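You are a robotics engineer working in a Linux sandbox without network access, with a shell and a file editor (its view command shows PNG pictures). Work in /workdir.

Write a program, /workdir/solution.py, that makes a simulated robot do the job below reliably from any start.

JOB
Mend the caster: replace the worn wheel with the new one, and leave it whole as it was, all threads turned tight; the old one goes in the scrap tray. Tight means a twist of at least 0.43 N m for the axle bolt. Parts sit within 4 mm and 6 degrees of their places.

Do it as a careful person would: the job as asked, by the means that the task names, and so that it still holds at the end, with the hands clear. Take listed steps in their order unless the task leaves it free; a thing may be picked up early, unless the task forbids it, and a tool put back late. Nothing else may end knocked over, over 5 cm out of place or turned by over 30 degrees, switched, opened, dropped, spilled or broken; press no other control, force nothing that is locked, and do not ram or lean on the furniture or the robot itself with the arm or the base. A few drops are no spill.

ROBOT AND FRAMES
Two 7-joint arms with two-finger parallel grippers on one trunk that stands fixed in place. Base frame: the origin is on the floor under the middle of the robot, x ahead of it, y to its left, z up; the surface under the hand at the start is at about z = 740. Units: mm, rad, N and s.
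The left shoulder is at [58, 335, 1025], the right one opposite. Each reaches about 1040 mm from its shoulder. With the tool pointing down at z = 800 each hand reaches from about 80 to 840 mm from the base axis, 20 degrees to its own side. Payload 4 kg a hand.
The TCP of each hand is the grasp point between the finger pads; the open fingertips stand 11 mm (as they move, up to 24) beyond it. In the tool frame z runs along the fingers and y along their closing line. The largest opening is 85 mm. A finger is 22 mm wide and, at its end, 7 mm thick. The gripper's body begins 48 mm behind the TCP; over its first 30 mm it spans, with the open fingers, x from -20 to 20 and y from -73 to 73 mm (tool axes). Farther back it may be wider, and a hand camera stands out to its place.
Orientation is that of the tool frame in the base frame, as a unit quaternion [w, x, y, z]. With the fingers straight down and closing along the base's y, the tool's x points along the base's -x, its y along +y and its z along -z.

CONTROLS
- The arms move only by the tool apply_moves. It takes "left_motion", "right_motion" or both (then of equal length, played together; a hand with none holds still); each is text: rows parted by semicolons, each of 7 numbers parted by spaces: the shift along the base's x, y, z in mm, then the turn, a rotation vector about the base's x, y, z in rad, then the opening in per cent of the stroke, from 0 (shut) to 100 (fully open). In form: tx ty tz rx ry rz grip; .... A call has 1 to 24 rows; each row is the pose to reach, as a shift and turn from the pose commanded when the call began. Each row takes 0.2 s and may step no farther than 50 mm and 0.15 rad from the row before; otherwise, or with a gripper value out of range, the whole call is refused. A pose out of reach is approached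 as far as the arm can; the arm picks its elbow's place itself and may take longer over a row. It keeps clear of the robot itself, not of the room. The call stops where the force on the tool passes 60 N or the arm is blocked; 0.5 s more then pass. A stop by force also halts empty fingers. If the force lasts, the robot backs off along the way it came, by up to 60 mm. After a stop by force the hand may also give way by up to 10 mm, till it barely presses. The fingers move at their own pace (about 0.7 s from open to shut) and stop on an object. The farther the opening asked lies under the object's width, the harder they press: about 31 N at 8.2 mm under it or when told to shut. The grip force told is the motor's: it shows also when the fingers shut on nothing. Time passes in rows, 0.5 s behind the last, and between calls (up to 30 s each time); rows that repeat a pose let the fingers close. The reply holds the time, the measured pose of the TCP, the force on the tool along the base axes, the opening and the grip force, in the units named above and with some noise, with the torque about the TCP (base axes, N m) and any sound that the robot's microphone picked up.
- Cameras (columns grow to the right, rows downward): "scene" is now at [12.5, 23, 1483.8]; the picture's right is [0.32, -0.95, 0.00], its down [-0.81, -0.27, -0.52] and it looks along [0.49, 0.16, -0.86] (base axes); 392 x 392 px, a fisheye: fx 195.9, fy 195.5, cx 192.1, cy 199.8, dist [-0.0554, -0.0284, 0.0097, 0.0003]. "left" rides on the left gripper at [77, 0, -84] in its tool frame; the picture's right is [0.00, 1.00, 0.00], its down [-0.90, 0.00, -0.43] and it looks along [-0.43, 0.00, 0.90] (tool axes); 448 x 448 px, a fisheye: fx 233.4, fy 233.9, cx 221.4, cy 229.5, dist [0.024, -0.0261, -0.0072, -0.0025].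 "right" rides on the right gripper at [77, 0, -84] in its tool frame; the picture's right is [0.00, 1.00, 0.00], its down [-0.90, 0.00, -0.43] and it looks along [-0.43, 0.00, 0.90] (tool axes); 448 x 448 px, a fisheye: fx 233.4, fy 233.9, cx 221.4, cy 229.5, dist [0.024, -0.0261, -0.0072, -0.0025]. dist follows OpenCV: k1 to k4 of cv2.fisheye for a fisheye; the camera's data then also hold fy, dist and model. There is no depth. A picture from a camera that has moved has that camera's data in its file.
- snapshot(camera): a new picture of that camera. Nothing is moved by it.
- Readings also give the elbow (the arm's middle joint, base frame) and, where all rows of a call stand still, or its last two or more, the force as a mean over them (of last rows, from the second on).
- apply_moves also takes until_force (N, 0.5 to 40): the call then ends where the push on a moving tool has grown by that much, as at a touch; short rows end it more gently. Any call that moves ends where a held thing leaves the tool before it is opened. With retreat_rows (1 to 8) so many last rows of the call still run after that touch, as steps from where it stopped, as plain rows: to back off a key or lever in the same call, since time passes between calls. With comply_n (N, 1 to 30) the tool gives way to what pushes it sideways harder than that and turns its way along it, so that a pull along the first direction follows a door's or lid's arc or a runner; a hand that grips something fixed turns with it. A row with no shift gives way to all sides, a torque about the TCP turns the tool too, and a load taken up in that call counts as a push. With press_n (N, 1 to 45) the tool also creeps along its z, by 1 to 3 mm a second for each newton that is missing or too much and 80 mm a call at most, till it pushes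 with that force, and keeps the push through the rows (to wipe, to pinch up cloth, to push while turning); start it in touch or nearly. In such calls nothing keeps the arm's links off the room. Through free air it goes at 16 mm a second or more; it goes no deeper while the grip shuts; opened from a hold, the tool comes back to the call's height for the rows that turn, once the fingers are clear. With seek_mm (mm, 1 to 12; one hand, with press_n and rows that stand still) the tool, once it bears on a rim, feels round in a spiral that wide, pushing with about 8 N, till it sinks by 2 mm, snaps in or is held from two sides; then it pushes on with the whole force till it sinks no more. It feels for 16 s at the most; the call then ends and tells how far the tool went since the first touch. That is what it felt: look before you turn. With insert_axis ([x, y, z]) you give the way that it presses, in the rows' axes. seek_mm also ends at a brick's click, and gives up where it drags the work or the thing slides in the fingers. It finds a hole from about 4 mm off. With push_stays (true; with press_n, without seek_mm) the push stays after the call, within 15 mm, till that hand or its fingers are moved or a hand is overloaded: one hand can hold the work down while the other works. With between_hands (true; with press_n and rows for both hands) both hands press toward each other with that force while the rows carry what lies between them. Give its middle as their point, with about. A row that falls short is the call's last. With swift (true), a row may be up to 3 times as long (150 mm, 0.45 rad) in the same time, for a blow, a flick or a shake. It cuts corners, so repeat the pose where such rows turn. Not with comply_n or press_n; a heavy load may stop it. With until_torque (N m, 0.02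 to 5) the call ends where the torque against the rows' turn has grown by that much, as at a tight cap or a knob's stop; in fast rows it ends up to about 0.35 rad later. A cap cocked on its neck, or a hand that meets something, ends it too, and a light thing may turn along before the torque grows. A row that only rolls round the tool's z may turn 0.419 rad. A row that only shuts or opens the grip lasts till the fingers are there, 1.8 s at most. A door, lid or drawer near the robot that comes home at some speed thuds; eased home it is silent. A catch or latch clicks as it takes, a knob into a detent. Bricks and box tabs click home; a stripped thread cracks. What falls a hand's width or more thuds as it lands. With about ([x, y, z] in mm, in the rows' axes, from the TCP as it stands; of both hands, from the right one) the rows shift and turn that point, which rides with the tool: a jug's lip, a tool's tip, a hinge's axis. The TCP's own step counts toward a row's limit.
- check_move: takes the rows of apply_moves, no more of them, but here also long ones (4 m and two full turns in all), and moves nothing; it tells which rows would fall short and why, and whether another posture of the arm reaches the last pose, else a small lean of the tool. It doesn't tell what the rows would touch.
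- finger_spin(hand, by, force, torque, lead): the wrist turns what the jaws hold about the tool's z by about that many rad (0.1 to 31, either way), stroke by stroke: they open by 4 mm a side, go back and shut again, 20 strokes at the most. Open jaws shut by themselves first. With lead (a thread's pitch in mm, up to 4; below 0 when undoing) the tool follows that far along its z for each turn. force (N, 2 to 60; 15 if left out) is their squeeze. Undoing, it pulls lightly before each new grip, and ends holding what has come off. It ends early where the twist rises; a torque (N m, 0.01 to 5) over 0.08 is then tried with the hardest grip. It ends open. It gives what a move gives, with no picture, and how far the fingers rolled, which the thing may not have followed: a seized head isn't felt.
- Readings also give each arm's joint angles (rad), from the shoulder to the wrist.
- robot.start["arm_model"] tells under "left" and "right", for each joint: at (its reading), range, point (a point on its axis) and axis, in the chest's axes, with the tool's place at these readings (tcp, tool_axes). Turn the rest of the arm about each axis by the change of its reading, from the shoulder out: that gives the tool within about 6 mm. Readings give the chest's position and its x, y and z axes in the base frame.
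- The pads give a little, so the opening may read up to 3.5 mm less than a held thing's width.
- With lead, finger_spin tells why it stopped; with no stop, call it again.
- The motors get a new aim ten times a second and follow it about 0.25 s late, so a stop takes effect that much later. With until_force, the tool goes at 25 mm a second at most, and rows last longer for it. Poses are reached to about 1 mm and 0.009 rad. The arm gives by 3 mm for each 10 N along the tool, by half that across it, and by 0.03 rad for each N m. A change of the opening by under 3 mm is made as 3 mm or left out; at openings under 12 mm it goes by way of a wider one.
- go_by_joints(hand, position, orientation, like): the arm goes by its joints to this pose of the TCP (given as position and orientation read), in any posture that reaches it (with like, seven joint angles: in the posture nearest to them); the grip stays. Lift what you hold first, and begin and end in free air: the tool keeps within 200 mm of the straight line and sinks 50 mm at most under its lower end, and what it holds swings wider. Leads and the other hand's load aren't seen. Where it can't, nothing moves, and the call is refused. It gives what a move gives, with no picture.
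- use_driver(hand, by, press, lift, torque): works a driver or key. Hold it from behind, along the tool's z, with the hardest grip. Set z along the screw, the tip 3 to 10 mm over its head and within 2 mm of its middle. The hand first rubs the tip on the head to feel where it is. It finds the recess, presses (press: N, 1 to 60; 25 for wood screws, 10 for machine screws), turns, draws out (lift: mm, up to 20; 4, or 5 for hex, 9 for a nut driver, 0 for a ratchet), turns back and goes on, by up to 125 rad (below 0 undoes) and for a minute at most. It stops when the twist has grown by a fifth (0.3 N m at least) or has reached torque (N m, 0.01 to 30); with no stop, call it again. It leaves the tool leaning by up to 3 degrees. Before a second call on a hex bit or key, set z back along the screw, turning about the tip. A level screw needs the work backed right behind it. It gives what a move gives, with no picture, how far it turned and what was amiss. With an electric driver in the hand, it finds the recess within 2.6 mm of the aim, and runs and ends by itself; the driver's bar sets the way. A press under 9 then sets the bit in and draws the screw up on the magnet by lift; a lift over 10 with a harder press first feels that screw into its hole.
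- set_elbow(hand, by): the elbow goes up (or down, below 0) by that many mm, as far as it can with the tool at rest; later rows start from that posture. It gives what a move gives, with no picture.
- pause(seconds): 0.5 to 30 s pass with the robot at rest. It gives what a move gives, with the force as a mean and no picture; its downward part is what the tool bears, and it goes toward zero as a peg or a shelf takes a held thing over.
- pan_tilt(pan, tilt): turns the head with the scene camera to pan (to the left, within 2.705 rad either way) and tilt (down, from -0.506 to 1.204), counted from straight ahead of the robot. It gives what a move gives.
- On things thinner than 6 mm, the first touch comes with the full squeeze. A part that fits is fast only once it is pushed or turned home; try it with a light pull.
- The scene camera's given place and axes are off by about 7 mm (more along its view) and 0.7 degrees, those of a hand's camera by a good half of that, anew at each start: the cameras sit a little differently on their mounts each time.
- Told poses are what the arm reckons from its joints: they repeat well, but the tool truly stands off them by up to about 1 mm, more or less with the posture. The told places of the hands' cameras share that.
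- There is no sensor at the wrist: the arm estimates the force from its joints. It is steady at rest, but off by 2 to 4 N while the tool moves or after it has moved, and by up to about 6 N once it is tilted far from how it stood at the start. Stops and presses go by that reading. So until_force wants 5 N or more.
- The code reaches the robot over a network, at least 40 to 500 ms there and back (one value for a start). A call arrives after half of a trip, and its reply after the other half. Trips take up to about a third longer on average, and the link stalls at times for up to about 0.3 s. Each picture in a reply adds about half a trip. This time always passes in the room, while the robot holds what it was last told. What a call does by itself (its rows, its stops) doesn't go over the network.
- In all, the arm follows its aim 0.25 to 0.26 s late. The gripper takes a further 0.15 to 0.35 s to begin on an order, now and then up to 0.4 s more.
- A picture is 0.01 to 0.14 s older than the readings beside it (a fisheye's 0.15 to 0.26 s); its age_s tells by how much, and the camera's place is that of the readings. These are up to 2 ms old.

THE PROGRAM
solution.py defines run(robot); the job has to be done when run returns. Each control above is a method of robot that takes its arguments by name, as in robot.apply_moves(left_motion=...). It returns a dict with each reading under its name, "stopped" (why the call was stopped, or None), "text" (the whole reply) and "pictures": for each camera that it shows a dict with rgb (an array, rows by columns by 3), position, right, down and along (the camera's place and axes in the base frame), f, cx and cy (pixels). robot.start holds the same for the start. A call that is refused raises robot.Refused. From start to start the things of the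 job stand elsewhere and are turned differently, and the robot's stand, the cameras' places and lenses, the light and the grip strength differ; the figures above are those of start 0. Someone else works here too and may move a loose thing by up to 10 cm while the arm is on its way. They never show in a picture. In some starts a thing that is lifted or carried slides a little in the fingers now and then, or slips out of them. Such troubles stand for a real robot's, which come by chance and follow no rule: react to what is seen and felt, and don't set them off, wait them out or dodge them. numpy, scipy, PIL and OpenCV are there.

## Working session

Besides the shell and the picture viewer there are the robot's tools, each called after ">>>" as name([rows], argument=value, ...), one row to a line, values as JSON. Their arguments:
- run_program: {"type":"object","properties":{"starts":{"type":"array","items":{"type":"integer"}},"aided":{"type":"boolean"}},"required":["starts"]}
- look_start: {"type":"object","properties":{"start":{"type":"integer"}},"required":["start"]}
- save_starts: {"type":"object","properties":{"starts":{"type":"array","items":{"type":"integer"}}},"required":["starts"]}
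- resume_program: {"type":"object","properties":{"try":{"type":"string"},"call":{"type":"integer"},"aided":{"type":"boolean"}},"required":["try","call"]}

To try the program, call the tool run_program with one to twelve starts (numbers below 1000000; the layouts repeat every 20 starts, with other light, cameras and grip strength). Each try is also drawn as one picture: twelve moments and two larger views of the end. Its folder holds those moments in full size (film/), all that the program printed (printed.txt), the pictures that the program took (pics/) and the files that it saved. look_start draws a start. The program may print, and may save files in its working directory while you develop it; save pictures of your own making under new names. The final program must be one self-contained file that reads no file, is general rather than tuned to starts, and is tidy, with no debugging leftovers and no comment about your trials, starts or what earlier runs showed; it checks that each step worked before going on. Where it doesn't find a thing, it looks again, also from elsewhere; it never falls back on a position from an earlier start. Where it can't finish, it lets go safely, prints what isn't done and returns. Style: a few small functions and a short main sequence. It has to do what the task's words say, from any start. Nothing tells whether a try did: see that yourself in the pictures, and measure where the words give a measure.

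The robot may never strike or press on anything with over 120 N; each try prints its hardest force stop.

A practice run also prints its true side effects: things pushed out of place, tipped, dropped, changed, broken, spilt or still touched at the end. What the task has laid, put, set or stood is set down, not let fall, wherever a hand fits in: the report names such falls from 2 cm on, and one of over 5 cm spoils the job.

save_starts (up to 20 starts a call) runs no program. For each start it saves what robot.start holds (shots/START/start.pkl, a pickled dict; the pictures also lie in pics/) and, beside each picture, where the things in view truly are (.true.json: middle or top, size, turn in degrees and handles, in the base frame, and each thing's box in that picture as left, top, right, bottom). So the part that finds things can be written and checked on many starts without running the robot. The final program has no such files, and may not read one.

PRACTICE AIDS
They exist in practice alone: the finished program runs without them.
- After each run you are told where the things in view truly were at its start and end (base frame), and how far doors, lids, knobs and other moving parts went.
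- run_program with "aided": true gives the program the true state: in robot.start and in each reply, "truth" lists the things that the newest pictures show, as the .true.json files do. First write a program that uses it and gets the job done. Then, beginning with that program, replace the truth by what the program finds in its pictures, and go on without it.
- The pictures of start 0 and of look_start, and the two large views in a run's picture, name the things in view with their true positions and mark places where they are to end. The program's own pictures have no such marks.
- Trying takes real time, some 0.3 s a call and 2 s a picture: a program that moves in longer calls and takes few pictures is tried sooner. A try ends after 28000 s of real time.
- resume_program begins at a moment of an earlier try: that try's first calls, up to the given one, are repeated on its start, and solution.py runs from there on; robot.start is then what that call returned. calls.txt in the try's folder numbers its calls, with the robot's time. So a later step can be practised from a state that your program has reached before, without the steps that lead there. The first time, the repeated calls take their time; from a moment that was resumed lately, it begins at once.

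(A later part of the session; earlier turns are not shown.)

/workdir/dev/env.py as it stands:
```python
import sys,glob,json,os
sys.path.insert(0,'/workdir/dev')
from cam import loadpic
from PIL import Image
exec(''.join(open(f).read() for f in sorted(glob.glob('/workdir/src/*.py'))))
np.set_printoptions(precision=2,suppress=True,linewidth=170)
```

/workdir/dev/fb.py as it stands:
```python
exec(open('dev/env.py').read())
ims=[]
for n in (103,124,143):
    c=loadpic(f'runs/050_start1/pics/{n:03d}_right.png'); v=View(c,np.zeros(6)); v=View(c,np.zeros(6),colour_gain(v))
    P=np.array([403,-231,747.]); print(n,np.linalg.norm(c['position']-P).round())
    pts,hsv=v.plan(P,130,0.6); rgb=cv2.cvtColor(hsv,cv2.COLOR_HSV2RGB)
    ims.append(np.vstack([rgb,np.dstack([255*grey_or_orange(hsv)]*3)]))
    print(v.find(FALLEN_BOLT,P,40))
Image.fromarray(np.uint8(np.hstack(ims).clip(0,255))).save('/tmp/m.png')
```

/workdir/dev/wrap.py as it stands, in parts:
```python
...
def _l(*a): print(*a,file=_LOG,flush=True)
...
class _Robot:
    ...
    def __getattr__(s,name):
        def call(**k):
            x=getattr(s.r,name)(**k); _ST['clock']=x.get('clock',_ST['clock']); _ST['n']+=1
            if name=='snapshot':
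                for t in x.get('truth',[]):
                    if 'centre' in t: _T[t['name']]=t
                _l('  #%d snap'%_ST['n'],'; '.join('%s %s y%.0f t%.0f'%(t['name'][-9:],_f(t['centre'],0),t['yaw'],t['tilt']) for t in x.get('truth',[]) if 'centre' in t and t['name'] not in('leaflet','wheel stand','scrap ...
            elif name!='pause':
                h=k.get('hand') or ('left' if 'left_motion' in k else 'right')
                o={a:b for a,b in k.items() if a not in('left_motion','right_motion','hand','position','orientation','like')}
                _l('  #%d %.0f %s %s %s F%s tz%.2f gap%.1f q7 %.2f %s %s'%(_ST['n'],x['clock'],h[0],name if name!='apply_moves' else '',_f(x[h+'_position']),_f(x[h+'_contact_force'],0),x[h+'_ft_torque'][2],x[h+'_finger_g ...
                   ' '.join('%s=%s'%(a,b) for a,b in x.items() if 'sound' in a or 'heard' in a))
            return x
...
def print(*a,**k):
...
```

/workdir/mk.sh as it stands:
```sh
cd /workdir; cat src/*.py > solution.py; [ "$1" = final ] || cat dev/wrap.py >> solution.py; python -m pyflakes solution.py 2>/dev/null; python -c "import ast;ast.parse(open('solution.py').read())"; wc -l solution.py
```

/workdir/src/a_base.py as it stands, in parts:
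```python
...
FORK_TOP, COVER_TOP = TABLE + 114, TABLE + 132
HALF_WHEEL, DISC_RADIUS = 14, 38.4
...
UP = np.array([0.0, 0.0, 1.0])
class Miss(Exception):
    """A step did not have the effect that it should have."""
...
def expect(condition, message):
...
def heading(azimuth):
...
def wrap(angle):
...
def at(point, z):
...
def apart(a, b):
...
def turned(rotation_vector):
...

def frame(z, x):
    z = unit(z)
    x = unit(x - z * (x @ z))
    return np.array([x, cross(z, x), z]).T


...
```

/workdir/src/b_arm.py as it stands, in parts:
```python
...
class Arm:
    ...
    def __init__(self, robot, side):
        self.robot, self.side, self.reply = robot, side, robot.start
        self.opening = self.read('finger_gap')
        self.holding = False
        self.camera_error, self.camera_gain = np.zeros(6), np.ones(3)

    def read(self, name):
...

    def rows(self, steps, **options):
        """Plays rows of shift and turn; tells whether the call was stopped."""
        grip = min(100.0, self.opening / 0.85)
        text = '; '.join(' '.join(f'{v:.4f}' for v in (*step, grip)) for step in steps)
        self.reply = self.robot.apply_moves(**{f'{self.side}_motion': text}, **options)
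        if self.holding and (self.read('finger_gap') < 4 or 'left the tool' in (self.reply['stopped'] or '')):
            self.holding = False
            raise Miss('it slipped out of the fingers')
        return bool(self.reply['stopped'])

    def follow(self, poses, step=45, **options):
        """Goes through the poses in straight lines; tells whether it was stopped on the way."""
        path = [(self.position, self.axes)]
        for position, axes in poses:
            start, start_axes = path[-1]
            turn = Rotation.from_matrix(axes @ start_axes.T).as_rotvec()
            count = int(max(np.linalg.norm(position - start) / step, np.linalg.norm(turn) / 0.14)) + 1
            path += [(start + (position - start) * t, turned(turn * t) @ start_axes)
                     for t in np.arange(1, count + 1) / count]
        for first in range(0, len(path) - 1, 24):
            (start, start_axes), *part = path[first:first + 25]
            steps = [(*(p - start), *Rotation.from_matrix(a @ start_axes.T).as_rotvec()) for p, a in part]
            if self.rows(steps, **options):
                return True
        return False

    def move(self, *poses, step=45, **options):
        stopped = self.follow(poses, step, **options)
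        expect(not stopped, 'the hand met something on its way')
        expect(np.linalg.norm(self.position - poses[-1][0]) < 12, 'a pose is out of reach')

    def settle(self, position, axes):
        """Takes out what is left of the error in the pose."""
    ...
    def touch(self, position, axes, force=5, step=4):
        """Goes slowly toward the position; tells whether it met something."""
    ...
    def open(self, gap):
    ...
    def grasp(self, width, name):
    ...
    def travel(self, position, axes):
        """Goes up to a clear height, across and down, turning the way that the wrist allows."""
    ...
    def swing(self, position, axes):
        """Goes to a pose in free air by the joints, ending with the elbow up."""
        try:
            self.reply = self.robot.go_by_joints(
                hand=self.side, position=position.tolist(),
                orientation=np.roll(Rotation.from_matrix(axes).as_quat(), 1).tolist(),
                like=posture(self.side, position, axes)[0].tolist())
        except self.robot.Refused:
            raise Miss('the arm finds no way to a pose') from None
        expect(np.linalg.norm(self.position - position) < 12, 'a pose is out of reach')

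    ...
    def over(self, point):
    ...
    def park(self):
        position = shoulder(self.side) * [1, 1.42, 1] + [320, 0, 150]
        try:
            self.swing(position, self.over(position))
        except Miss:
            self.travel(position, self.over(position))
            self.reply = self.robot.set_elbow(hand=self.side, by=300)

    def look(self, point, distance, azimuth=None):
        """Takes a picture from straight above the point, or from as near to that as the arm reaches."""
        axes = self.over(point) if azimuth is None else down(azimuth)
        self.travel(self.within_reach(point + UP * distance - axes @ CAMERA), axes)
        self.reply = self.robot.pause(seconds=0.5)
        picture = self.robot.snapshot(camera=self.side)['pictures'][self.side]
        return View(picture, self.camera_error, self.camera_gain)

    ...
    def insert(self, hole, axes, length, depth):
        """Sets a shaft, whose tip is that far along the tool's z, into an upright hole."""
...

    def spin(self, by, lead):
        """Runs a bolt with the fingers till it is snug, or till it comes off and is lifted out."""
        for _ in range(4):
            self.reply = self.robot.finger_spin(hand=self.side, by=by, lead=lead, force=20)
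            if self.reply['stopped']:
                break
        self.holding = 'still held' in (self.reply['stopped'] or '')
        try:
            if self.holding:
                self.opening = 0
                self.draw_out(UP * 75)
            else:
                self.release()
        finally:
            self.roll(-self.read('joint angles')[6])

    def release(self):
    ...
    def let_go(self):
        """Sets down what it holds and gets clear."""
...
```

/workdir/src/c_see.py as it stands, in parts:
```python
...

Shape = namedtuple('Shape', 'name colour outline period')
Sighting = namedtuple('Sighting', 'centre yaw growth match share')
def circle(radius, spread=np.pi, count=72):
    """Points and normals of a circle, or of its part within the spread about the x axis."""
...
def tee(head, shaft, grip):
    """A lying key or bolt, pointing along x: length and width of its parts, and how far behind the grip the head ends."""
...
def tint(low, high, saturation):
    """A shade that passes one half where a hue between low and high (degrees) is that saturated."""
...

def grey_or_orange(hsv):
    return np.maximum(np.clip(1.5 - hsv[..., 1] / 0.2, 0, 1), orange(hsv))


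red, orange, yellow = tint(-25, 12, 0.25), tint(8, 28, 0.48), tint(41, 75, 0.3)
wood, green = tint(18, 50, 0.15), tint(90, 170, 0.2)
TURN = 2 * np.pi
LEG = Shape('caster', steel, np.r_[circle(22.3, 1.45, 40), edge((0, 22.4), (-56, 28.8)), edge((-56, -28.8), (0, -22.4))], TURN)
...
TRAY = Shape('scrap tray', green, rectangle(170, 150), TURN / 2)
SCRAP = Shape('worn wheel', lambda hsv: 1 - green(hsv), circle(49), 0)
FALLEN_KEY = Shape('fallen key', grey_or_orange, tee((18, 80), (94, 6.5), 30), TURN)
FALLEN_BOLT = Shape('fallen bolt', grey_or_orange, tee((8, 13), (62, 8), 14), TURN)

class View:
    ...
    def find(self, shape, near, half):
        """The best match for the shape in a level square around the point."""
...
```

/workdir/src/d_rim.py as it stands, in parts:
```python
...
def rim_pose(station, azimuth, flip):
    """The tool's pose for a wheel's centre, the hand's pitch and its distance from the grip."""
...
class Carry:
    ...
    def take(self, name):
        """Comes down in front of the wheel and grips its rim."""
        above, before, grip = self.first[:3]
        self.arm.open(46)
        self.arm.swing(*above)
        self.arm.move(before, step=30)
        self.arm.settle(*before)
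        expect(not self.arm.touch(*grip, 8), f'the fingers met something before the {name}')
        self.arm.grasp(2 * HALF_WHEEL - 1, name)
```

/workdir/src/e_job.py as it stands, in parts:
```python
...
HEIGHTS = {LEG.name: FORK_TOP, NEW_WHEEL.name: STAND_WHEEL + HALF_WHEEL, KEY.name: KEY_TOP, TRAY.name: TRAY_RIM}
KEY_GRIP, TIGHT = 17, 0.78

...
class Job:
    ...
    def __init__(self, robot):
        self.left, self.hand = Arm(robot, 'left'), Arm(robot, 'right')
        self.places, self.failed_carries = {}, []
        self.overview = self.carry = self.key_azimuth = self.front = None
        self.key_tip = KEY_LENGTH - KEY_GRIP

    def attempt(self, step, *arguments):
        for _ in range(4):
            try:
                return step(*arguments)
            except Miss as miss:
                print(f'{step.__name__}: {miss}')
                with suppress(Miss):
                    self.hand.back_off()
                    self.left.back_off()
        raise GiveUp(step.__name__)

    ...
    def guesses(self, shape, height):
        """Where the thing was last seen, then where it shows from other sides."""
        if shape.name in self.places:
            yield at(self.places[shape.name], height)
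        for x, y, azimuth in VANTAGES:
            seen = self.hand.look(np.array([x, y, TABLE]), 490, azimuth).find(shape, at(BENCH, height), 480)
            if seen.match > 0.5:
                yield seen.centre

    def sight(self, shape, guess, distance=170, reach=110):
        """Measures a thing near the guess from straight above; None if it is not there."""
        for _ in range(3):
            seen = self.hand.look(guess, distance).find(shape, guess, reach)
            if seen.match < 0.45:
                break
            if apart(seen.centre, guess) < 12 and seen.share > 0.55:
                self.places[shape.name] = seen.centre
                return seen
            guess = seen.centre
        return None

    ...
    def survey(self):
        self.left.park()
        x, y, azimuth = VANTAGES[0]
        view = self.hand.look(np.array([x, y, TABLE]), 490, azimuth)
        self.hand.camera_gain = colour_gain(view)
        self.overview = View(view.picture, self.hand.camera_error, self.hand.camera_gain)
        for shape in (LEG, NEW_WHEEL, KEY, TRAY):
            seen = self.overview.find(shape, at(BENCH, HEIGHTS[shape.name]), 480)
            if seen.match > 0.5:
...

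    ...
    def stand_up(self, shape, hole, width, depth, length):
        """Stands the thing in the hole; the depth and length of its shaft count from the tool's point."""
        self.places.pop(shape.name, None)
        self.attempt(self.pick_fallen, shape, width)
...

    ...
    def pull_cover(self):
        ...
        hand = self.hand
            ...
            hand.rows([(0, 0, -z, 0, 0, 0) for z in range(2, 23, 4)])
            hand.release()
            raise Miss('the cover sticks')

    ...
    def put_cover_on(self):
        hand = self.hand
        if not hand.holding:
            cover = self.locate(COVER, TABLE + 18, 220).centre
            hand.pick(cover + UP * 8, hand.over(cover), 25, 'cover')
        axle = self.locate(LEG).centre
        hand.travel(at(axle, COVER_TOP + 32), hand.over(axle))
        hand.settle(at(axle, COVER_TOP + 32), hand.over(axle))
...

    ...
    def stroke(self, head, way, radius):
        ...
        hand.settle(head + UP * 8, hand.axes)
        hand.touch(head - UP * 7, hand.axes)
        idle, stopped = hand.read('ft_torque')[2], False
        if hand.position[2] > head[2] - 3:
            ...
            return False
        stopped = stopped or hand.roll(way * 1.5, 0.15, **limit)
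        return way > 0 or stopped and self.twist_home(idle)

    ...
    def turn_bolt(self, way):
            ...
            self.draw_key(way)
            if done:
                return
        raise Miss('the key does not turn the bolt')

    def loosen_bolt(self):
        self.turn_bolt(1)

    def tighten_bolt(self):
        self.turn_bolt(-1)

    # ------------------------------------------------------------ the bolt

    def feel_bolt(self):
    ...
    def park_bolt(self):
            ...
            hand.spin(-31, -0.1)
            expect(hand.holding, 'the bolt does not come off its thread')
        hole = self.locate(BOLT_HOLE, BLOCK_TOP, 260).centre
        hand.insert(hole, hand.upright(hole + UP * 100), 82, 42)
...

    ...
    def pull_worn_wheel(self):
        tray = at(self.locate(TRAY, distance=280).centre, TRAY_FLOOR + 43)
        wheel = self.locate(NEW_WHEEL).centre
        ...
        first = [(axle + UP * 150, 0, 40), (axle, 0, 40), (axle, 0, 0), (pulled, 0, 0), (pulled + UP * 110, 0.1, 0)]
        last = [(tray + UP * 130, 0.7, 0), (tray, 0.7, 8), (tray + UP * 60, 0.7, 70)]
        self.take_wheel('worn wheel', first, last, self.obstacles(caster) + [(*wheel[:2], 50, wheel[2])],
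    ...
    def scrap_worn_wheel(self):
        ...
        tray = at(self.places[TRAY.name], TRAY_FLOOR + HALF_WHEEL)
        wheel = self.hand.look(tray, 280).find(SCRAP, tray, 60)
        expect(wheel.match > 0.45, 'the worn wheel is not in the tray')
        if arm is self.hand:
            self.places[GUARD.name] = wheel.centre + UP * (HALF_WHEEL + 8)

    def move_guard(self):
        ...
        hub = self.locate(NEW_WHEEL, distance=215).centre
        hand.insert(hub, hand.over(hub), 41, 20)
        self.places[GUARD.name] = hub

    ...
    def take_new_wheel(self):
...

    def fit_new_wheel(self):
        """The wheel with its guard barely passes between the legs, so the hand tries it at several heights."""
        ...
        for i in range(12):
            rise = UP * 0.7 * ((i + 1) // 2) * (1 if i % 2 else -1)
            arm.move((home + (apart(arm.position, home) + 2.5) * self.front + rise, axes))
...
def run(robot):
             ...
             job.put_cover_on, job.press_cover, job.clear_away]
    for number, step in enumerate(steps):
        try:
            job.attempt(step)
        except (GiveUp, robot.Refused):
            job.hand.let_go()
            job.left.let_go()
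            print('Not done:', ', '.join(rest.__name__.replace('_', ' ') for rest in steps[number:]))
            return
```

View /tmp/m.png

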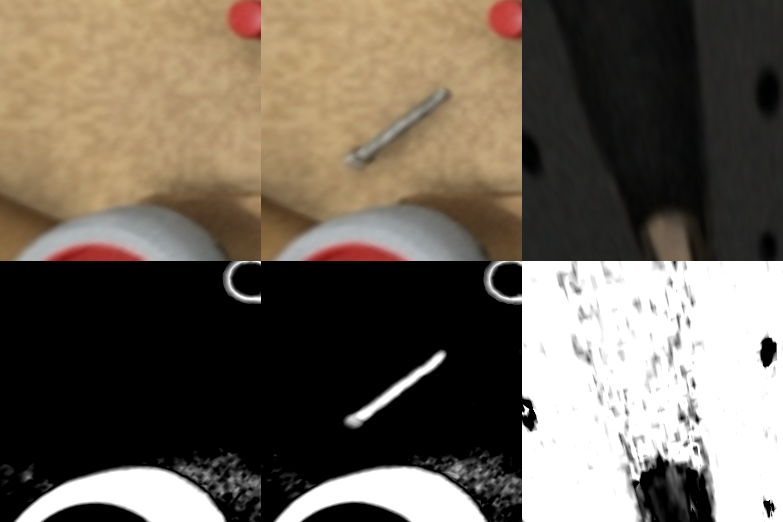

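```bash
cd /workdir && cp -r src old/src_050 && python - <<'E'
def sub(f,a,b):
    t=open(f).read(); assert t.count(a)==1,(f,a,t.count(a)); open(f,'w').write(t.replace(a,b))
def between(f,a,b,new):
    t=open(f).read(); i=t.index(a); j=t.index(b,i); open(f,'w').write(t[:i]+new+t[j:])
A,B,C,D,J=['src/'+x for x in('a_base.py','b_arm.py','c_see.py','d_rim.py','e_job.py')]
# arm
sub(B,"        self.holding = False\n        self.camera_error","        self.holding, self.last_held = False, self.position\n        self.camera_error")
between(B,'    def rows(self','    def follow(','''    def motion(self, steps):
        grip = min(100.0, self.opening / 0.85)
        return {f'{self.side}_motion': '; '.join(' '.join(f'{v:.4f}' for v in (*step, grip)) for step in steps)}

    def rows(self, steps, **options):
        """Plays rows of shift and turn; tells whether the call was stopped."""
        self.reply = self.robot.apply_moves(**self.motion(steps), **options)
        if self.holding:
            self.last_held = self.position
            self.holding = self.read('finger_gap') > 4 and 'left the tool' not in (self.reply['stopped'] or '')
            expect(self.holding, 'it slipped out of the fingers')
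        return bool(self.reply['stopped'])

    def can_follow(self, poses):
        steps = [step_between((self.position, self.axes), pose) for pose in poses]
        return 'fall short' not in self.robot.check_move(**self.motion(steps))['text']

''')
between(B,'        for position, axes in poses:\n            start, start_axes','    def move(','''        for pose in poses:
            (start, start_axes), (shift, turn) = path[-1], np.split(step_between(path[-1], pose), 2)
            count = int(max(np.linalg.norm(shift) / step, np.linalg.norm(turn) / 0.14)) + 1
            path += [(start + shift * t, turned(turn * t) @ start_axes) for t in np.arange(1, count + 1) / count]
        for first in range(0, len(path) - 1, 24):
            if self.rows([step_between(path[first], pose) for pose in path[first + 1:first + 25]], **options):
                return True
        return False

''')
sub(A,'def frame(z, x):','''def step_between(start, end):
    """The shift and the turn that lead from one pose to another."""
    return np.r_[end[0] - start[0], Rotation.from_matrix(end[1] @ start[1].T).as_rotvec()]


def frame(z, x):''')
sub(B,'''            raise Miss('the arm finds no way to a pose') from None
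''','''            expect(self.can_follow([(position, axes)]), 'the arm finds no way to a pose')
            self.move((position, axes))
            self.reply = self.robot.set_elbow(hand=self.side, by=300)
''')
sub(B,'by the joints, ending with the elbow up','by the joints, else in a straight line, ending with the elbow up')
between(B,'        try:\n            self.swing(position, self.over(position))','    def look(','''        self.swing(position, self.over(position))

''')
sub(B,'''    def spin(self''','''    def seat(self, position, play):
        """Lowers the held cap or guard to the position; if it stops higher than the play allows, feels round for its seat."""
        axes = self.over(position)
        self.travel(position + UP * 38, axes)
        self.settle(position + UP * 38, axes)
        self.touch(position - UP * 2, axes)
        if self.position[2] > position[2] + play:
            self.rows([np.zeros(6)] * 3, press_n=7, seek_mm=3)
        return self.position[2] < position[2] + play

    def spin(self''')
# seeing
sub(C,"'name colour outline period')","'name colour outline period least_match', defaults=[0.45])")
between(C,'def grey_or_orange','red, orange, yellow','''def not_wood(hsv):
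    return np.maximum(1 - tint(18, 50, 0.25)(hsv), orange(hsv))


''')
sub(C,"grey_or_orange, tee((18, 80), (94, 6.5), 30), TURN)","not_wood, tee((18, 80), (94, 6.5), 30), TURN, 0.65)")
sub(C,"grey_or_orange, tee((8, 13), (62, 8), 14), TURN)","not_wood, tee((8, 13), (62, 8), 14), TURN, 0.65)")
sub(C,"circle(49), 0)","circle(49), 0, 0.3)")
sub(D,'''        self.arm.swing(*above)
''','''        self.arm.swing(*above)
        expect(self.arm.can_follow(self.first + self.middle + self.last), f'the way for the {name} is out of reach')
''')
# job
sub(J,"KEY_GRIP, TIGHT = 17, 0.78","KEY_GRIP, TIGHT = 17, 0.74")
sub(J,"self.places, self.failed_carries = {}, []","self.places, self.failed_carries, self.left_undone = {}, [], []")
sub(J,"        for _ in range(4):\n            try:\n                return step","        for _ in range(5):\n            try:\n                return step")
sub(J,"            if seen.match > 0.5:\n                yield","            if seen.match > shape.least_match:\n                yield")
sub(J,"if seen.match < 0.45:","if seen.match < shape.least_match:")
sub(J,"            if seen.match > 0.5:\n                self.places","            if seen.match > shape.least_match:\n                self.places")
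sub(J,"        self.left.park()\n        x, y","        self.left.park()\n        self.hand.park()\n        x, y")
sub(J,"self.places.pop(shape.name, None)","self.places[shape.name] = self.hand.last_held")
between(J,"        hand.travel(at(axle, COVER_TOP + 32)","        hand.release()","        hand.seat(at(axle, COVER_TOP + 8), 4)\n")
between(J,"        hand.touch(head - UP * 7, hand.axes)\n","        stopped = stopped or","""        weight, idle = hand.read('contact_force')[2], hand.read('ft_torque')[2]
        hand.touch(head - UP * 7, hand.axes)
        idle, stopped = (idle + hand.read('ft_torque')[2]) / 2, False
        if hand.position[2] > head[2] - 2.5:
            radii = radius * np.minimum(np.arange(1, 25) / 19, np.arange(23, -1, -1) / 5)
            spiral = [(*r * heading(i * TURN / 7), 0, 0, way * 0.12 * (i + 1)) for i, r in enumerate(radii)]
            stopped = hand.rows(spiral, press_n=4 + max(weight, 0), **limit)
        if hand.position[2] > head[2] - 2.5:
            hand.touch(at(hand.position, head[2] - 7), hand.axes, 7, step=2)
        if hand.position[2] > head[2] - 2.5:
            return False
""")
between(J,"            if done:\n                return\n","    # ------------------------------------------------------------ the bolt","""            if done:
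                return True
        return False

    def loosen_bolt(self):
        \"\"\"Whether the bolt has come loose shows when the fingers run it out.\"\"\"
        self.turn_bolt(1)

    def tighten_bolt(self):
        expect(self.turn_bolt(-1), 'the key does not turn the bolt tight')

""")
sub(J,"            expect(hand.holding, 'the bolt does not come off its thread')\n","""        if not hand.holding:
            self.attempt(self.loosen_bolt)
            self.attempt(self.return_key)
            raise Miss('the bolt did not come off its thread')
""")
sub(J,"TRAY_FLOOR + 43)","TRAY_FLOOR + 56)")
sub(J,"(tray + UP * 130, 0.7, 0), (tray, 0.7, 8), (tray + UP * 60, 0.7, 70)","(tray + UP * 120, 0.7, -12), (tray, 0.7, -12), (tray + UP * 60, 0.7, 50)")
between(J,"        wheel = self.hand.look(tray, 280).find(SCRAP","        if arm is self.hand:","""        wheel = self.hand.look(tray, 280).find(SCRAP, tray, 60)
        if wheel.match < SCRAP.least_match:
            self.left_undone.append('scrap worn wheel')
""")
sub(J,"        hand.insert(hub, hand.over(hub), 41, 20)\n","""        expect(hand.seat(hub + UP * 21, 11), 'the guard does not go into the new wheel')
        hand.release()
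""")
between(J,"    def fit_new_wheel","            rise = UP * 0.7",'''    def level_wheel(self):
        """Rests a wheel that droops in the fingers on top of the fork, and grips it anew."""
        carry, arm = self.carry, self.carry.arm
        position, axes = rim_pose((at(self.places[LEG.name], FORK_TOP + HALF_WHEEL), 0.1, 0), carry.end, carry.flip)
        arm.move(carry.last[1], carry.last[0], (position + UP * 50, axes), step=30)
        arm.touch(position, axes, 12)
        arm.open(34)
        arm.grasp(2 * HALF_WHEEL - 1, 'new wheel')
        arm.move((position + UP * 30, axes), carry.last[0], step=20)

    def fit_new_wheel(self):
        """The wheel with its guard barely passes between the legs, so the hand tries it at several heights."""
        if not self.carry.arm.holding:
            self.take_new_wheel()
        if self.carry.droops():
            self.level_wheel()
        arm, (home, axes) = self.carry.arm, self.carry.last[2]
        arm.move((home + 100 * self.front + UP * 3, axes), step=30)
        arm.touch(home + 66 * self.front + UP * 3, axes, 8)
        for i in range(12):
            expect(not self.carry.droops(), 'the new wheel droops in the fingers')
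''')
t=open(D).read().rstrip('\n')+'''

    def droops(self):
        """A wheel that rolls down between the pads forces them apart."""
        return self.arm.read('finger_gap') > 2 * HALF_WHEEL - 0.7


'''
open(D,'w').write(t)
t=open(J).read(); i=t.index("    for number, step in enumerate(steps):")
open(J,'w').write(t[:i]+'''    for number, step in enumerate(steps):
        try:
            job.attempt(step)
        except (GiveUp, robot.Refused):
            job.left_undone += [rest.__name__.replace('_', ' ') for rest in steps[number:]]
            job.hand.let_go()
            job.left.let_go()
            break
    if job.left_undone:
        print('Not done:', ', '.join(job.left_undone))
''')
sub('dev/wrap.py',"            elif name!='pause':","            elif name=='check_move': _l('  #%d check %s'%(_ST['n'],x['text'][:150]))\n            elif name!='pause':")
E
sed -i 's/grey_or_orange/not_wood/' dev/fb.py; python dev/fb.py | cut -c1-200; grep -hE "^  #[0-9]+ [0-9]+ [lr] " runs/0{35,49,50}_*/log.txt | grep -oE "gap2[5-7]\.[0-9]" | sort | uniq -c | tr '\n' ' '; sh mk.sh
```

```text
103 370.0
Sighting(centre=array([ 449.66, -231.33,  747.  ]), yaw=np.float64(4.5305780511344445), growth=np.float64(-2.3326777708679454), match=0.13892269134521484, share=np.float64(0.20833333333333334))
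124 370.0
Sighting(centre=array([ 408.12, -235.66,  747.  ]), yaw=np.float64(2.211641247269199), growth=np.float64(-1.6158103327141107), match=0.6615349054336548, share=np.float64(0.675))
143 475.0
Sighting(centre=array([ 443.97, -200.36,  747.  ]), yaw=np.float64(3.4058539553055707), growth=np.float64(1.1920527064752569), match=0.1818530261516571, share=np.float64(0.175))
      4 gap25.0       2 gap25.2      78 gap25.9     163 gap26.0       6 gap26.1       8 gap26.3      37 gap26.4       8 gap26.5       2 gap26.8      15 gap27.5      11 gap27.6 1072 solution.py
```

```bash
cd /workdir && sed -i 's/tee((8, 13), (62, 8), 14), TURN, 0.65)/tee((8, 11), (62, 6.5), 14), TURN, 0.6)/; s/tee((18, 80), (94, 6.5), 30), TURN, 0.65)/tee((18, 80), (94, 6), 30), TURN, 0.6)/' src/c_see.py; python dev/fb.py | sed -n 4p | cut -c1-200; sh mk.sh
```

```text
Sighting(centre=array([ 409.03, -236.98,  747.  ]), yaw=np.float64(2.2106086673911887), growth=np.float64(-0.45710130645970154), match=0.7321214079856873, share=np.float64(0.725))
1072 solution.py
```

>>> run_program(starts=[0,1,19,13,14,16], aided=true)

```text
start 0: the program ran to its end; ended at 501 s after 219 calls; force stops 0; side effects: caster worn on the floor; caster worn was dropped, not set down; picture: runs/054_start0/film.png
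truly, at the start (base frame, mm): caster holder middle [491.0, 82.0, 799.0], turned -90.0 degrees; new wheel middle [459.0, -175.0, 809.0], turned -93.0 degrees; thread guard middle [436.0, 83.0, 834.0], turned -90.0 degrees; bolt cover middle [436.0, 83.0, 863.0], turned -90.0 degrees; worn wheel middle [436.0, 83.0, 826.0], turned -90.0 degrees; scrap tray top [460.0, 330.0, 744.0], turned -90.0 degrees; scrap tray middle [460.0, 330.0, 760.0], turned -90.0 degrees; wheel stand middle [459.0, -175.0, 770.0], turned -93.0 degrees; hex key middle [517.0, -359.0, 804.0], turned -65.0 degrees
truly, at the end (base frame, mm): caster holder middle [491.0, 82.0, 799.0], turned -90.0 degrees; new wheel middle [472.0, -183.0, 800.0], turned -108.0 degrees; thread guard middle [584.0, -192.0, 754.0], turned 167.0 degrees; bolt cover middle [344.0, -67.0, 749.0], turned -101.0 degrees; worn wheel middle [562.0, 792.0, 50.0], turned 28.0 degrees; scrap tray top [460.0, 330.0, 744.0], turned -90.0 degrees; wheel stand middle [452.0, -162.0, 770.0], turned -93.0 degrees
t374 move_guard: the guard does not go into the new wheel
t397 move_guard: the guard does not go into the new wheel
t430 move_guard: it slipped out of the fingers
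t459 move_guard: the thread guard is not to be seen
t486 move_guard: the thread guard is not to be seen
t501 Not done: change over, fit new wheel, centre new wheel, put bolt in, run bolt down, tighten bolt, return key, put cover on, press cover, clear away
t501 end

start 1: the program ran to its end; ended at 464 s after 193 calls; force stops 0; side effects: none; picture: runs/054_start1/film.png
truly, at the start (base frame, mm): caster holder middle [416.0, 11.0, 799.0], turned -92.0 degrees; new wheel middle [485.0, -185.0, 809.0], turned -89.0 degrees; thread guard middle [361.0, 13.0, 834.0], turned -92.0 degrees; bolt cover middle [361.0, 13.0, 863.0], turned -92.0 degrees; worn wheel middle [361.0, 13.0, 826.0], turned -92.0 degrees; scrap tray top [460.0, 280.0, 744.0], turned -90.0 degrees; scrap tray middle [460.0, 280.0, 760.0], turned -90.0 degrees; hex key middle [474.0, -333.0, 804.0], turned -114.0 degrees; wheel stand middle [485.0, -185.0, 770.0], turned -89.0 degrees; tool block middle [496.0, -332.0, 765.0], turned -114.0 degrees; leaflet middle [719.0, -10.0, 873.0], turned -73.0 degrees
truly, at the end (base frame, mm): caster holder middle [416.0, 11.0, 799.0], turned -92.0 degrees; new wheel middle [485.0, -185.0, 809.0], turned -89.0 degrees; thread guard middle [361.0, 13.0, 834.0], turned -92.0 degrees; bolt cover middle [335.0, -160.0, 749.0], turned -109.0 degrees; worn wheel middle [361.0, 13.0, 826.0], turned -92.0 degrees; scrap tray top [460.0, 280.0, 744.0], turned -90.0 degrees; wheel stand middle [485.0, -185.0, 770.0], turned -89.0 degrees; leaflet middle [719.0, -10.0, 873.0], turned -73.0 degrees; hex key middle [475.0, -334.0, 804.0], turned -114.0 degrees
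t294 park_bolt: it slipped out of the fingers
t335 pick_fallen: the fallen bolt is not to be seen
t368 pick_fallen: the fallen bolt is not to be seen
t401 pick_fallen: the fallen bolt is not to be seen
t433 pick_fallen: the fallen bolt is not to be seen
t464 pick_fallen: the fallen bolt is not to be seen
t464 Not done: park bolt, pull worn wheel, change over, fit new wheel, centre new wheel, put bolt in, run bolt down, tighten bolt, return key, put cover on, press cover, clear away
t464 end

start 19: the program ran to its end; ended at 928 s after 345 calls; force stops 0; side effects: none; picture: runs/054_start19/film.png
truly, at the start (base frame, mm): caster holder middle [401.0, 36.0, 799.0], turned -78.0 degrees; new wheel middle [383.0, -182.0, 809.0], turned -129.0 degrees; thread guard middle [347.0, 25.0, 834.0], turned -78.0 degrees; bolt cover middle [347.0, 25.0, 863.0], turned -78.0 degrees; worn wheel middle [347.0, 25.0, 826.0], turned -78.0 degrees; scrap tray top [410.0, 280.0, 744.0], turned -90.0 degrees; scrap tray middle [410.0, 280.0, 760.0], turned -90.0 degrees; wheel stand middle [383.0, -182.0, 770.0], turned -129.0 degrees; hex key middle [554.0, -394.0, 804.0], turned -96.0 degrees; leaflet middle [661.0, -55.0, 873.0], turned -95.0 degrees; tool block middle [575.0, -386.0, 765.0], turned -96.0 degrees
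truly, at the end (base frame, mm): caster holder middle [401.0, 35.0, 799.0], turned -77.0 degrees; new wheel middle [347.0, 24.0, 826.0], turned -96.0 degrees; thread guard middle [346.0, 23.0, 834.0], turned -46.0 degrees; bolt cover middle [347.0, 23.0, 863.0], turned -77.0 degrees; worn wheel middle [404.0, 247.0, 758.0], turned -30.0 degrees; scrap tray top [411.0, 279.0, 744.0], turned -90.0 degrees; hex key middle [554.0, -395.0, 804.0], turned -96.0 degrees
t815 return_key: it slipped out of the fingers
t928 end

start 13: the program ran to its end; ended at 953 s after 345 calls; force stops 0; side effects: none; picture: runs/054_start13/film.png
truly, at the start (base frame, mm): caster holder middle [546.0, -169.0, 799.0], turned -105.0 degrees; new wheel middle [485.0, -338.0, 809.0], turned -88.0 degrees; thread guard middle [493.0, -155.0, 834.0], turned -105.0 degrees; bolt cover middle [493.0, -155.0, 863.0], turned -105.0 degrees; worn wheel middle [493.0, -155.0, 826.0], turned -105.0 degrees; scrap tray top [510.0, 130.0, 744.0], turned -90.0 degrees; hex key middle [558.0, -496.0, 804.0], turned -103.0 degrees; scrap tray middle [510.0, 130.0, 760.0], turned -90.0 degrees; wheel stand middle [485.0, -338.0, 770.0], turned -88.0 degrees; leaflet middle [825.0, -60.0, 873.0], turned -101.0 degrees; tool block middle [580.0, -491.0, 765.0], turned -103.0 degrees
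truly, at the end (base frame, mm): caster holder middle [546.0, -169.0, 799.0], turned -105.0 degrees; new wheel middle [495.0, -156.0, 826.0], turned -53.0 degrees; thread guard middle [494.0, -155.0, 834.0], turned -71.0 degrees; bolt cover middle [493.0, -155.0, 863.0], turned -100.0 degrees; worn wheel middle [500.0, 119.0, 758.0], turned -60.0 degrees; scrap tray top [511.0, 130.0, 744.0], turned -90.0 degrees; hex key middle [558.0, -498.0, 804.0], turned -102.0 degrees
t768 tighten_bolt: it slipped out of the fingers
t953 end

start 14: the program ran to its end; ended at 729 s after 308 calls; force stops 0; side effects: none; picture: runs/054_start14/film.png
truly, at the start (base frame, mm): caster holder middle [519.0, -42.0, 799.0], turned -64.0 degrees; new wheel middle [540.0, -292.0, 809.0], turned -80.0 degrees; thread guard middle [469.0, -65.0, 834.0], turned -64.0 degrees; bolt cover middle [469.0, -65.0, 863.0], turned -64.0 degrees; worn wheel middle [469.0, -65.0, 826.0], turned -64.0 degrees; scrap tray top [460.0, 230.0, 744.0], turned -90.0 degrees; scrap tray middle [460.0, 230.0, 760.0], turned -90.0 degrees; leaflet middle [777.0, 24.0, 873.0], turned -97.0 degrees; wheel stand middle [540.0, -292.0, 770.0], turned -80.0 degrees; hex key middle [606.0, -461.0, 804.0], turned -67.0 degrees
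truly, at the end (base frame, mm): caster holder middle [519.0, -42.0, 799.0], turned -64.0 degrees; new wheel middle [469.0, -64.0, 826.0], turned -29.0 degrees; thread guard middle [469.0, -64.0, 834.0], turned -19.0 degrees; axle bolt middle [456.0, -67.0, 857.0], turned 124.0 degrees; bolt cover middle [409.0, -236.0, 749.0], turned -82.0 degrees; worn wheel middle [455.0, 224.0, 758.0], turned -11.0 degrees; scrap tray top [461.0, 231.0, 744.0], turned -90.0 degrees; wheel stand middle [540.0, -292.0, 770.0], turned -80.0 degrees; leaflet middle [777.0, 24.0, 873.0], turned -97.0 degrees; scrap tray middle [461.0, 231.0, 760.0], turned -90.0 degrees; hex key middle [605.0, -460.0, 804.0], turned -67.0 degrees
t639 run_bolt_down: the fingers did not get hold of the bolt
t659 run_bolt_down: the fingers did not get hold of the bolt
t680 run_bolt_down: the fingers did not get hold of the bolt
t703 run_bolt_down: the fingers did not get hold of the bolt
t724 run_bolt_down: the fingers did not get hold of the bolt
t729 Not done: run bolt down, tighten bolt, return key, put cover on, press cover, clear away
t729 end

start 16: the program ran to its end; ended at 885 s after 331 calls; force stops 0; side effects: none; picture: runs/054_start16/film.png
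truly, at the start (base frame, mm): caster holder middle [492.0, -25.0, 799.0], turned -86.0 degrees; new wheel middle [502.0, -274.0, 809.0], turned -86.0 degrees; thread guard middle [437.0, -29.0, 834.0], turned -86.0 degrees; bolt cover middle [437.0, -29.0, 863.0], turned -86.0 degrees; worn wheel middle [437.0, -29.0, 826.0], turned -86.0 degrees; scrap tray top [410.0, 230.0, 744.0], turned -90.0 degrees; scrap tray middle [410.0, 230.0, 760.0], turned -90.0 degrees; wheel stand middle [502.0, -274.0, 770.0], turned -86.0 degrees; hex key middle [552.0, -441.0, 804.0], turned -71.0 degrees; tool block middle [568.0, -425.0, 765.0], turned -71.0 degrees; leaflet middle [754.0, -103.0, 873.0], turned -87.0 degrees
truly, at the end (base frame, mm): caster holder middle [491.0, -27.0, 799.0], turned -85.0 degrees; new wheel middle [436.0, -32.0, 826.0], turned -49.0 degrees; thread guard middle [435.0, -32.0, 834.0], turned -63.0 degrees; bolt cover middle [436.0, -32.0, 863.0], turned -83.0 degrees; worn wheel middle [403.0, 217.0, 758.0], turned -40.0 degrees; scrap tray top [410.0, 230.0, 744.0], turned -90.0 degrees; hex key middle [588.0, -394.0, 804.0], turned -71.0 degrees
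t884 end
```

```bash
cd /workdir && python dev/sum.py 054 | cut -c1-110; F='s/(er holder|olt cover|hex key|axle bolt|ool block) [^;]*;?//g'; python dev/lg.py 054_start0 move_guard -t | sed -E "$F" | cut -c1-210 | head -24; echo; grep "see tool block\|see hex key\|see hole" runs/054_start16/log.txt | cut -c1-70; grep -o "ool block \[[^]]*\]" runs/054_start16/log.txt | uniq -c
```

```text
0 pop thud thud | move_guard: the guard does not go into the new wheel; move_guard: the guard does not go into
1 pop thud thud | park_bolt: it slipped out of the fingers; pick_fallen: the fallen bolt is not to be seen; pi
13 nudge:1 tighten_bolt:3 tz0.86 return_key:2 pop snap | tighten_bolt: it slipped out of the fingers;
14 nudge:1 put_bolt_in:19 pop | run_bolt_down: the fingers did not get hold of the bolt; run_bolt_down: the fi
16 nudge:2 tz0.92 pop snap |
19 nudge:2 tz0.93 return_key:3 pop snap | return_key: it slipped out of the fingers;
== move_guard 334
#132 snap  new wheel [459 -175 809] y-93 t0; ead guard [349 81 833] y-90 t1;   orn wheel [349 81 825] y-90 t1; 
see thread guard [350.6 81.3 848.0] y0 g0.6 m1.00 s1.00
#135 345 r [350.4 81.4 861.5] F[-0 1 -0] tz-0.05 gap74.5 q7 -0.64 {uf: 8}
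#137 349 r [350.5 82.1 885.0] F[-1 -0 0] tz-0.01 gap55.8 q7 -0.62 {uf: 10}
#140 snap  new wheel [459 -175 809] y-93 t0; ead guard [387 -204 925] y-104 t1;   orn wheel [349 81 825] y-90 t1; 
see new wheel [460.5 -176.0 823.0] y0 g-0.1 m1.00 s1.00
#142 357 r [461.3 -175.9 866.0] F[-2 0 1] tz0.02 gap55.8 q7 -0.22 {uf: 5} row 6 F
#143 374 r [467.6 -182.0 863.5] F[-1 1 8] tz-0.11 gap55.8 q7 -0.19 {press_n: 7, seek_mm: 3}
!! move_guard: the guard does not go into the new wheel
#147 snap  new wheel [465 -180 812] y-93 t17; ead guard [390 -203 926] y-104 t13;   orn wheel [349 81 825] y-90 t0; 
see new wheel [467.2 -181.8 823.0] y0 g-0.2 m1.00 s0.92
#149 381 r [467.4 -181.9 868.9] F[-0 0 -1] tz0.03 gap55.8 q7 -0.20 {uf: 5} row 6 F
#150 397 r [470.5 -187.9 857.2] F[-0 0 1] tz0.01 gap55.8 q7 -0.18 {press_n: 7, seek_mm: 3} row 3: it sank and bears again, or is held from two sides; the com
!! move_guard: the guard does not go into the new wheel
#154 snap  new wheel [472 -183 800] y-108 t49; ead guard [398 -208 927] y-106 t21;   orn wheel [349 81 824] y-90 t0; 
see new wheel [493.4 -203.5 823.0] y0 g7.3 m0.41 s0.32
#157 snap  new wheel [472 -183 800] y-108 t49; ead guard [406 -120 1118] y-126 t20;   orn wheel [349 81 824] y-90 t0; 
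see new wheel [494.1 -200.1 823.0] y-0 g3.4 m0.29 s0.19
#160 snap  new wheel [472 -183 800] y-108 t49; ead guard [526 -380 1119] y-126 t21;   orn wheel [349 81 824] y-90 t0; 
see new wheel [483.9 -195.4 823.0] y0 g0.2 m0.78 s0.33
#163 snap  new wheel [472 -183 800] y-108 t49; ead guard [414 -218 926] y-108 t21;   orn wheel [349 81 824] y-90 t0; 
see new wheel [489.6 -199.5 823.0] y0 g3.4 m0.47 s0.36
#166 snap  new wheel [472 -183 800] y-108 t49; ead guard [419 -221 927] y-109 t21;   orn wheel [349 81 824] y-90 t0; 

    see hex key [543.8 -423.6 860.0] y109 g1.5 m0.58 s0.62
    see hex key [552.3 -441.9 860.0] y109 g0.0 m0.91 s0.91
    see hex key [552.4 -442.5 860.0] y109 g-0.0 m0.90 s0.90
    see hole for the bolt [587.9 -393.0 790.0] y19 g-0.9 m0.89 s1.00
    see hole for the bolt [588.0 -392.6 790.0] y19 g-0.6 m0.97 s1.00
    see hex key [552.4 -442.3 860.0] y109 g-0.1 m0.91 s0.90
    see tool block [588.0 -393.1 790.0] y109 g-0.9 m0.85 s1.00
    see tool block [588.0 -393.1 790.0] y109 g-0.5 m0.92 s1.00
    see hex key [587.1 -393.2 860.0] y110 g-0.2 m0.97 s0.91
    see hole for the bolt [552.8 -442.8 790.0] y19 g-0.7 m0.89 s1.00
    see hole for the bolt [552.2 -442.9 790.0] y20 g-1.1 m0.89 s1.00
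    see hex key [587.3 -393.1 860.0] y109 g-0.2 m0.97 s0.93
    see tool block [552.3 -442.5 790.0] y289 g-0.6 m0.89 s1.00
    see tool block [587.9 -392.8 790.0] y109 g-0.9 m0.83 s0.99
    see tool block [587.9 -392.9 790.0] y109 g-0.5 m0.91 s1.00
    see hex key [589.2 -397.4 860.0] y110 g-0.2 m0.97 s0.89
     13 ool block [568 -425 765]
      1 ool block [588.0 -393.1 790.0]
      1 ool block [568 -425 765]
      1 ool block [588.0 -393.1 790.0]
     21 ool block [568 -425 765]
      1 ool block [552.3 -442.5 790.0]
      1 ool block [568 -425 765]
      1 ool block [587.9 -392.8 790.0]
      1 ool block [568 -425 765]
      1 ool block [587.9 -392.9 790.0]
      5 ool block [568 -425 765]
```

```bash
cd /workdir && F='s/(er holder|olt cover|hex key|orn wheel|ool block) [^;]*;?//g'; python dev/lg.py 054_start14 put_bolt_in run_bolt_down -t | sed -E "$F" | cut -c1-130 | head -40; python dev/lg.py 054_start1 pick_fallen -t | sed -E 's/(er holder|olt cover|hex key|orn wheel|ool block|new wheel|ead guard) [^;]*;?//g' | grep "see\|bolt" | head -8 | cut -c1-100; grep -B3 "slipped" runs/054_start{1,13,19}/log.txt | cut -c1-150 | grep -v snap
```

```text
== put_bolt_in 534
#196 snap  new wheel [469 -64 826] y-29 t0; ead guard [469 -65 834] y-20 t0; axle bolt [636 -408 783] y168 t0;   
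see axle bolt [635.7 -406.7 818.0] y0 g0.4 m0.85 s1.00
#199 546 r [636.2 -406.2 825.2] F[-1 -3 1] tz-0.03 gap31.3 q7 -0.12 {uf: 8}
#201 552 r [634.5 -405.6 871.1] F[1 -2 2] tz-0.14 gap12.9 q7 -0.11 {uf: 10}
#204 snap  new wheel [469 -64 826] y-29 t0; ead guard [469 -65 834] y-20 t0; axle bolt [402 -108 927] y-152 t2;   
see caster [468.0 -64.1 854.0] y205 g0.8 m0.91 s0.95
#206 563 r [468.0 -64.0 930.7] F[0 -0 2] tz0.13 gap12.9 q7 -0.21 {uf: 5} row 9 F
#208 566 r [467.8 -63.1 930.7] F[0 -2 3] tz-0.06 gap12.9 q7 -0.21 {uf: 5} row 3 F
#210 568 r [468.2 -65.5 930.7] F[-0 -0 4] tz-0.18 gap12.9 q7 -0.20 {uf: 5} row 3 F
#212 571 r [468.3 -63.0 930.6] F[3 -1 3] tz-0.17 gap12.9 q7 -0.21 {uf: 5} row 4 F
#214 574 r [466.9 -64.0 930.6] F[-0 0 1] tz-0.03 gap12.9 q7 -0.20 {uf: 5} row 4 F
#216 578 r [469.1 -65.0 930.4] F[0 -1 3] tz0.10 gap12.9 q7 -0.20 {uf: 5} row 5 F
#218 581 r [467.8 -62.1 930.2] F[3 1 3] tz0.18 gap12.9 q7 -0.20 {uf: 5} row 4 F
#220 584 r [467.5 -65.4 929.8] F[-1 -0 4] tz-0.13 gap12.9 q7 -0.20 {uf: 5} row 3 F
#222 587 r [470.0 -63.6 929.7] F[2 1 1] tz0.04 gap12.2 q7 -0.20 {uf: 5} row 4 F
#224 590 r [465.7 -63.9 929.2] F[1 -0 1] tz-0.15 gap12.2 q7 -0.21 {uf: 5} row 4 F
#226 593 r [468.7 -65.7 928.7] F[-1 1 2] tz-0.12 gap12.2 q7 -0.20 {uf: 5} row 5 F
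#228 596 r [468.6 -61.8 928.1] F[0 -1 2] tz-0.09 gap12.2 q7 -0.20 {uf: 5} row 4 F
#230 599 r [466.1 -65.3 927.7] F[1 -0 2] tz-0.17 gap12.2 q7 -0.20 {uf: 5} row 4 F
#232 602 r [470.3 -64.4 927.1] F[0 1 4] tz-0.30 gap12.2 q7 -0.19 {uf: 5} row 4 F
#234 605 r [466.4 -61.8 926.4] F[1 -2 2] tz-0.22 gap12.2 q7 -0.22 {uf: 5} row 4 F
#236 608 r [467.6 -67.2 920.0] F[-0 -0 -0] tz0.02 gap12.2 q7 -0.19 {uf: 5} row 6 F
#238 612 r [469.9 -62.1 917.4] F[1 -1 2] tz-0.18 gap12.2 q7 -0.21 {uf: 5} row 4 F
#240 615 r [465.8 -63.4 906.3] F[1 -2 3] tz0.03 gap12.2 q7 -0.20 {uf: 5} row 8 F
#242 619 r [469.9 -66.0 904.4] F[1 -1 1] tz-0.19 gap12.9 q7 -0.21 {uf: 5} row 5 F
see fallen bolt [489.3 -63.7 747.0] y181 g-0.1 m0.39 s0.38
see fallen bolt [130.7 -483.5 747.0] y178 g0.5 m0.54 s0.51
see fallen bolt [226.4 -146.9 747.0] y87 g-0.4 m0.43 s0.44
see fallen bolt [680.0 -196.0 747.0] y284 g-0.0 m0.47 s0.46
see fallen bolt [490.0 193.5 747.0] y182 g0.0 m0.44 s0.45
see fallen bolt [52.2 -470.4 747.0] y196 g-0.5 m0.57 s0.59
!! pick_fallen: the fallen bolt is not to be seen
see fallen bolt [489.3 -63.8 747.0] y182 g-0.0 m0.39 s0.38
runs/054_start1/log.txt-  #92 289 r  [360.8 12.0 965.5] F[1 -0 0] tz-0.15 gap11.3 q7 2.96 {'until_force': 10}  
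runs/054_start1/log.txt-  #93 292 r  [360.7 13.0 965.7] F[-0 0 1] tz-0.02 gap11.3 q7 1.14   
runs/054_start1/log.txt-  #94 294 r  [396.3 -110.0 966.7] F[1 0 2] tz-0.10 gap0.0 q7 0.92  stopped in row 6 (right hand): the held thing left the tool
runs/054_start1/log.txt:!! park_bolt: it slipped out of the fingers
--
runs/054_start13/log.txt-  #241 762 r  [560.0 -495.5 842.4] F[2 0 -1] tz0.05 gap36.0 q7 -1.12 {'until_force': 8}  
runs/054_start13/log.txt-  #242 764 r  [560.0 -495.5 842.4] F[2 1 -0] tz0.08 gap17.6 q7 -1.13   
runs/054_start13/log.txt-  #243 768 r  [560.2 -495.0 891.1] F[1 -2 -1] tz-0.23 gap0.0 q7 -1.15 {'until_force': 10} stopped in row 12 (right hand): the
runs/054_start13/log.txt:!! tighten_bolt: it slipped out of the fingers
--
runs/054_start19/log.txt-  #285 812 r  [555.1 -393.4 884.2] F[-1 2 0] tz0.05 gap17.6 q7 -1.78 {'until_force': 5} stopped in row 9 (right hand): the fo
runs/054_start19/log.txt-  #286 813 r  [554.3 -393.5 888.6] F[-0 1 -1] tz0.06 gap17.6 q7 -1.77   
runs/054_start19/log.txt-  #287 815 r  [555.3 -393.2 883.9] F[-0 2 1] tz0.04 gap0.0 q7 -1.77 {'until_force': 5} stopped in row 4 (right hand): the for
runs/054_start19/log.txt:!! return_key: it slipped out of the fingers
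```

```bash
cd /workdir && python dev/pic.py 0 0 054_start1:pick_fallen:0 054_start1:pick_fallen:1 && grep -o "axle bolt \[[^]]*\] y[-0-9]* t[0-9]*" runs/054_start1/log.txt | tail -2; grep -n "heard=" runs/054_start1/log.txt | cut -c1-60,100-220
```

```text
axle bolt [361 13 827] y-13 t0
axle bolt [361 13 827] y-13 t0
47:  #40 70 r  [362.1 12.1 902.5] F[0 -0 1] tz-0.12 gap24.7 
105:  #94 294 r  [396.3 -110.0 966.7] F[1 0 2] tz-0.10 gap0.): the held thing left the tool; the commanded pose is now the heard=thud
107:  #95 295 r  [396.2 -109.7 966.4] F[1 0 1] tz-0.08 gap16
```

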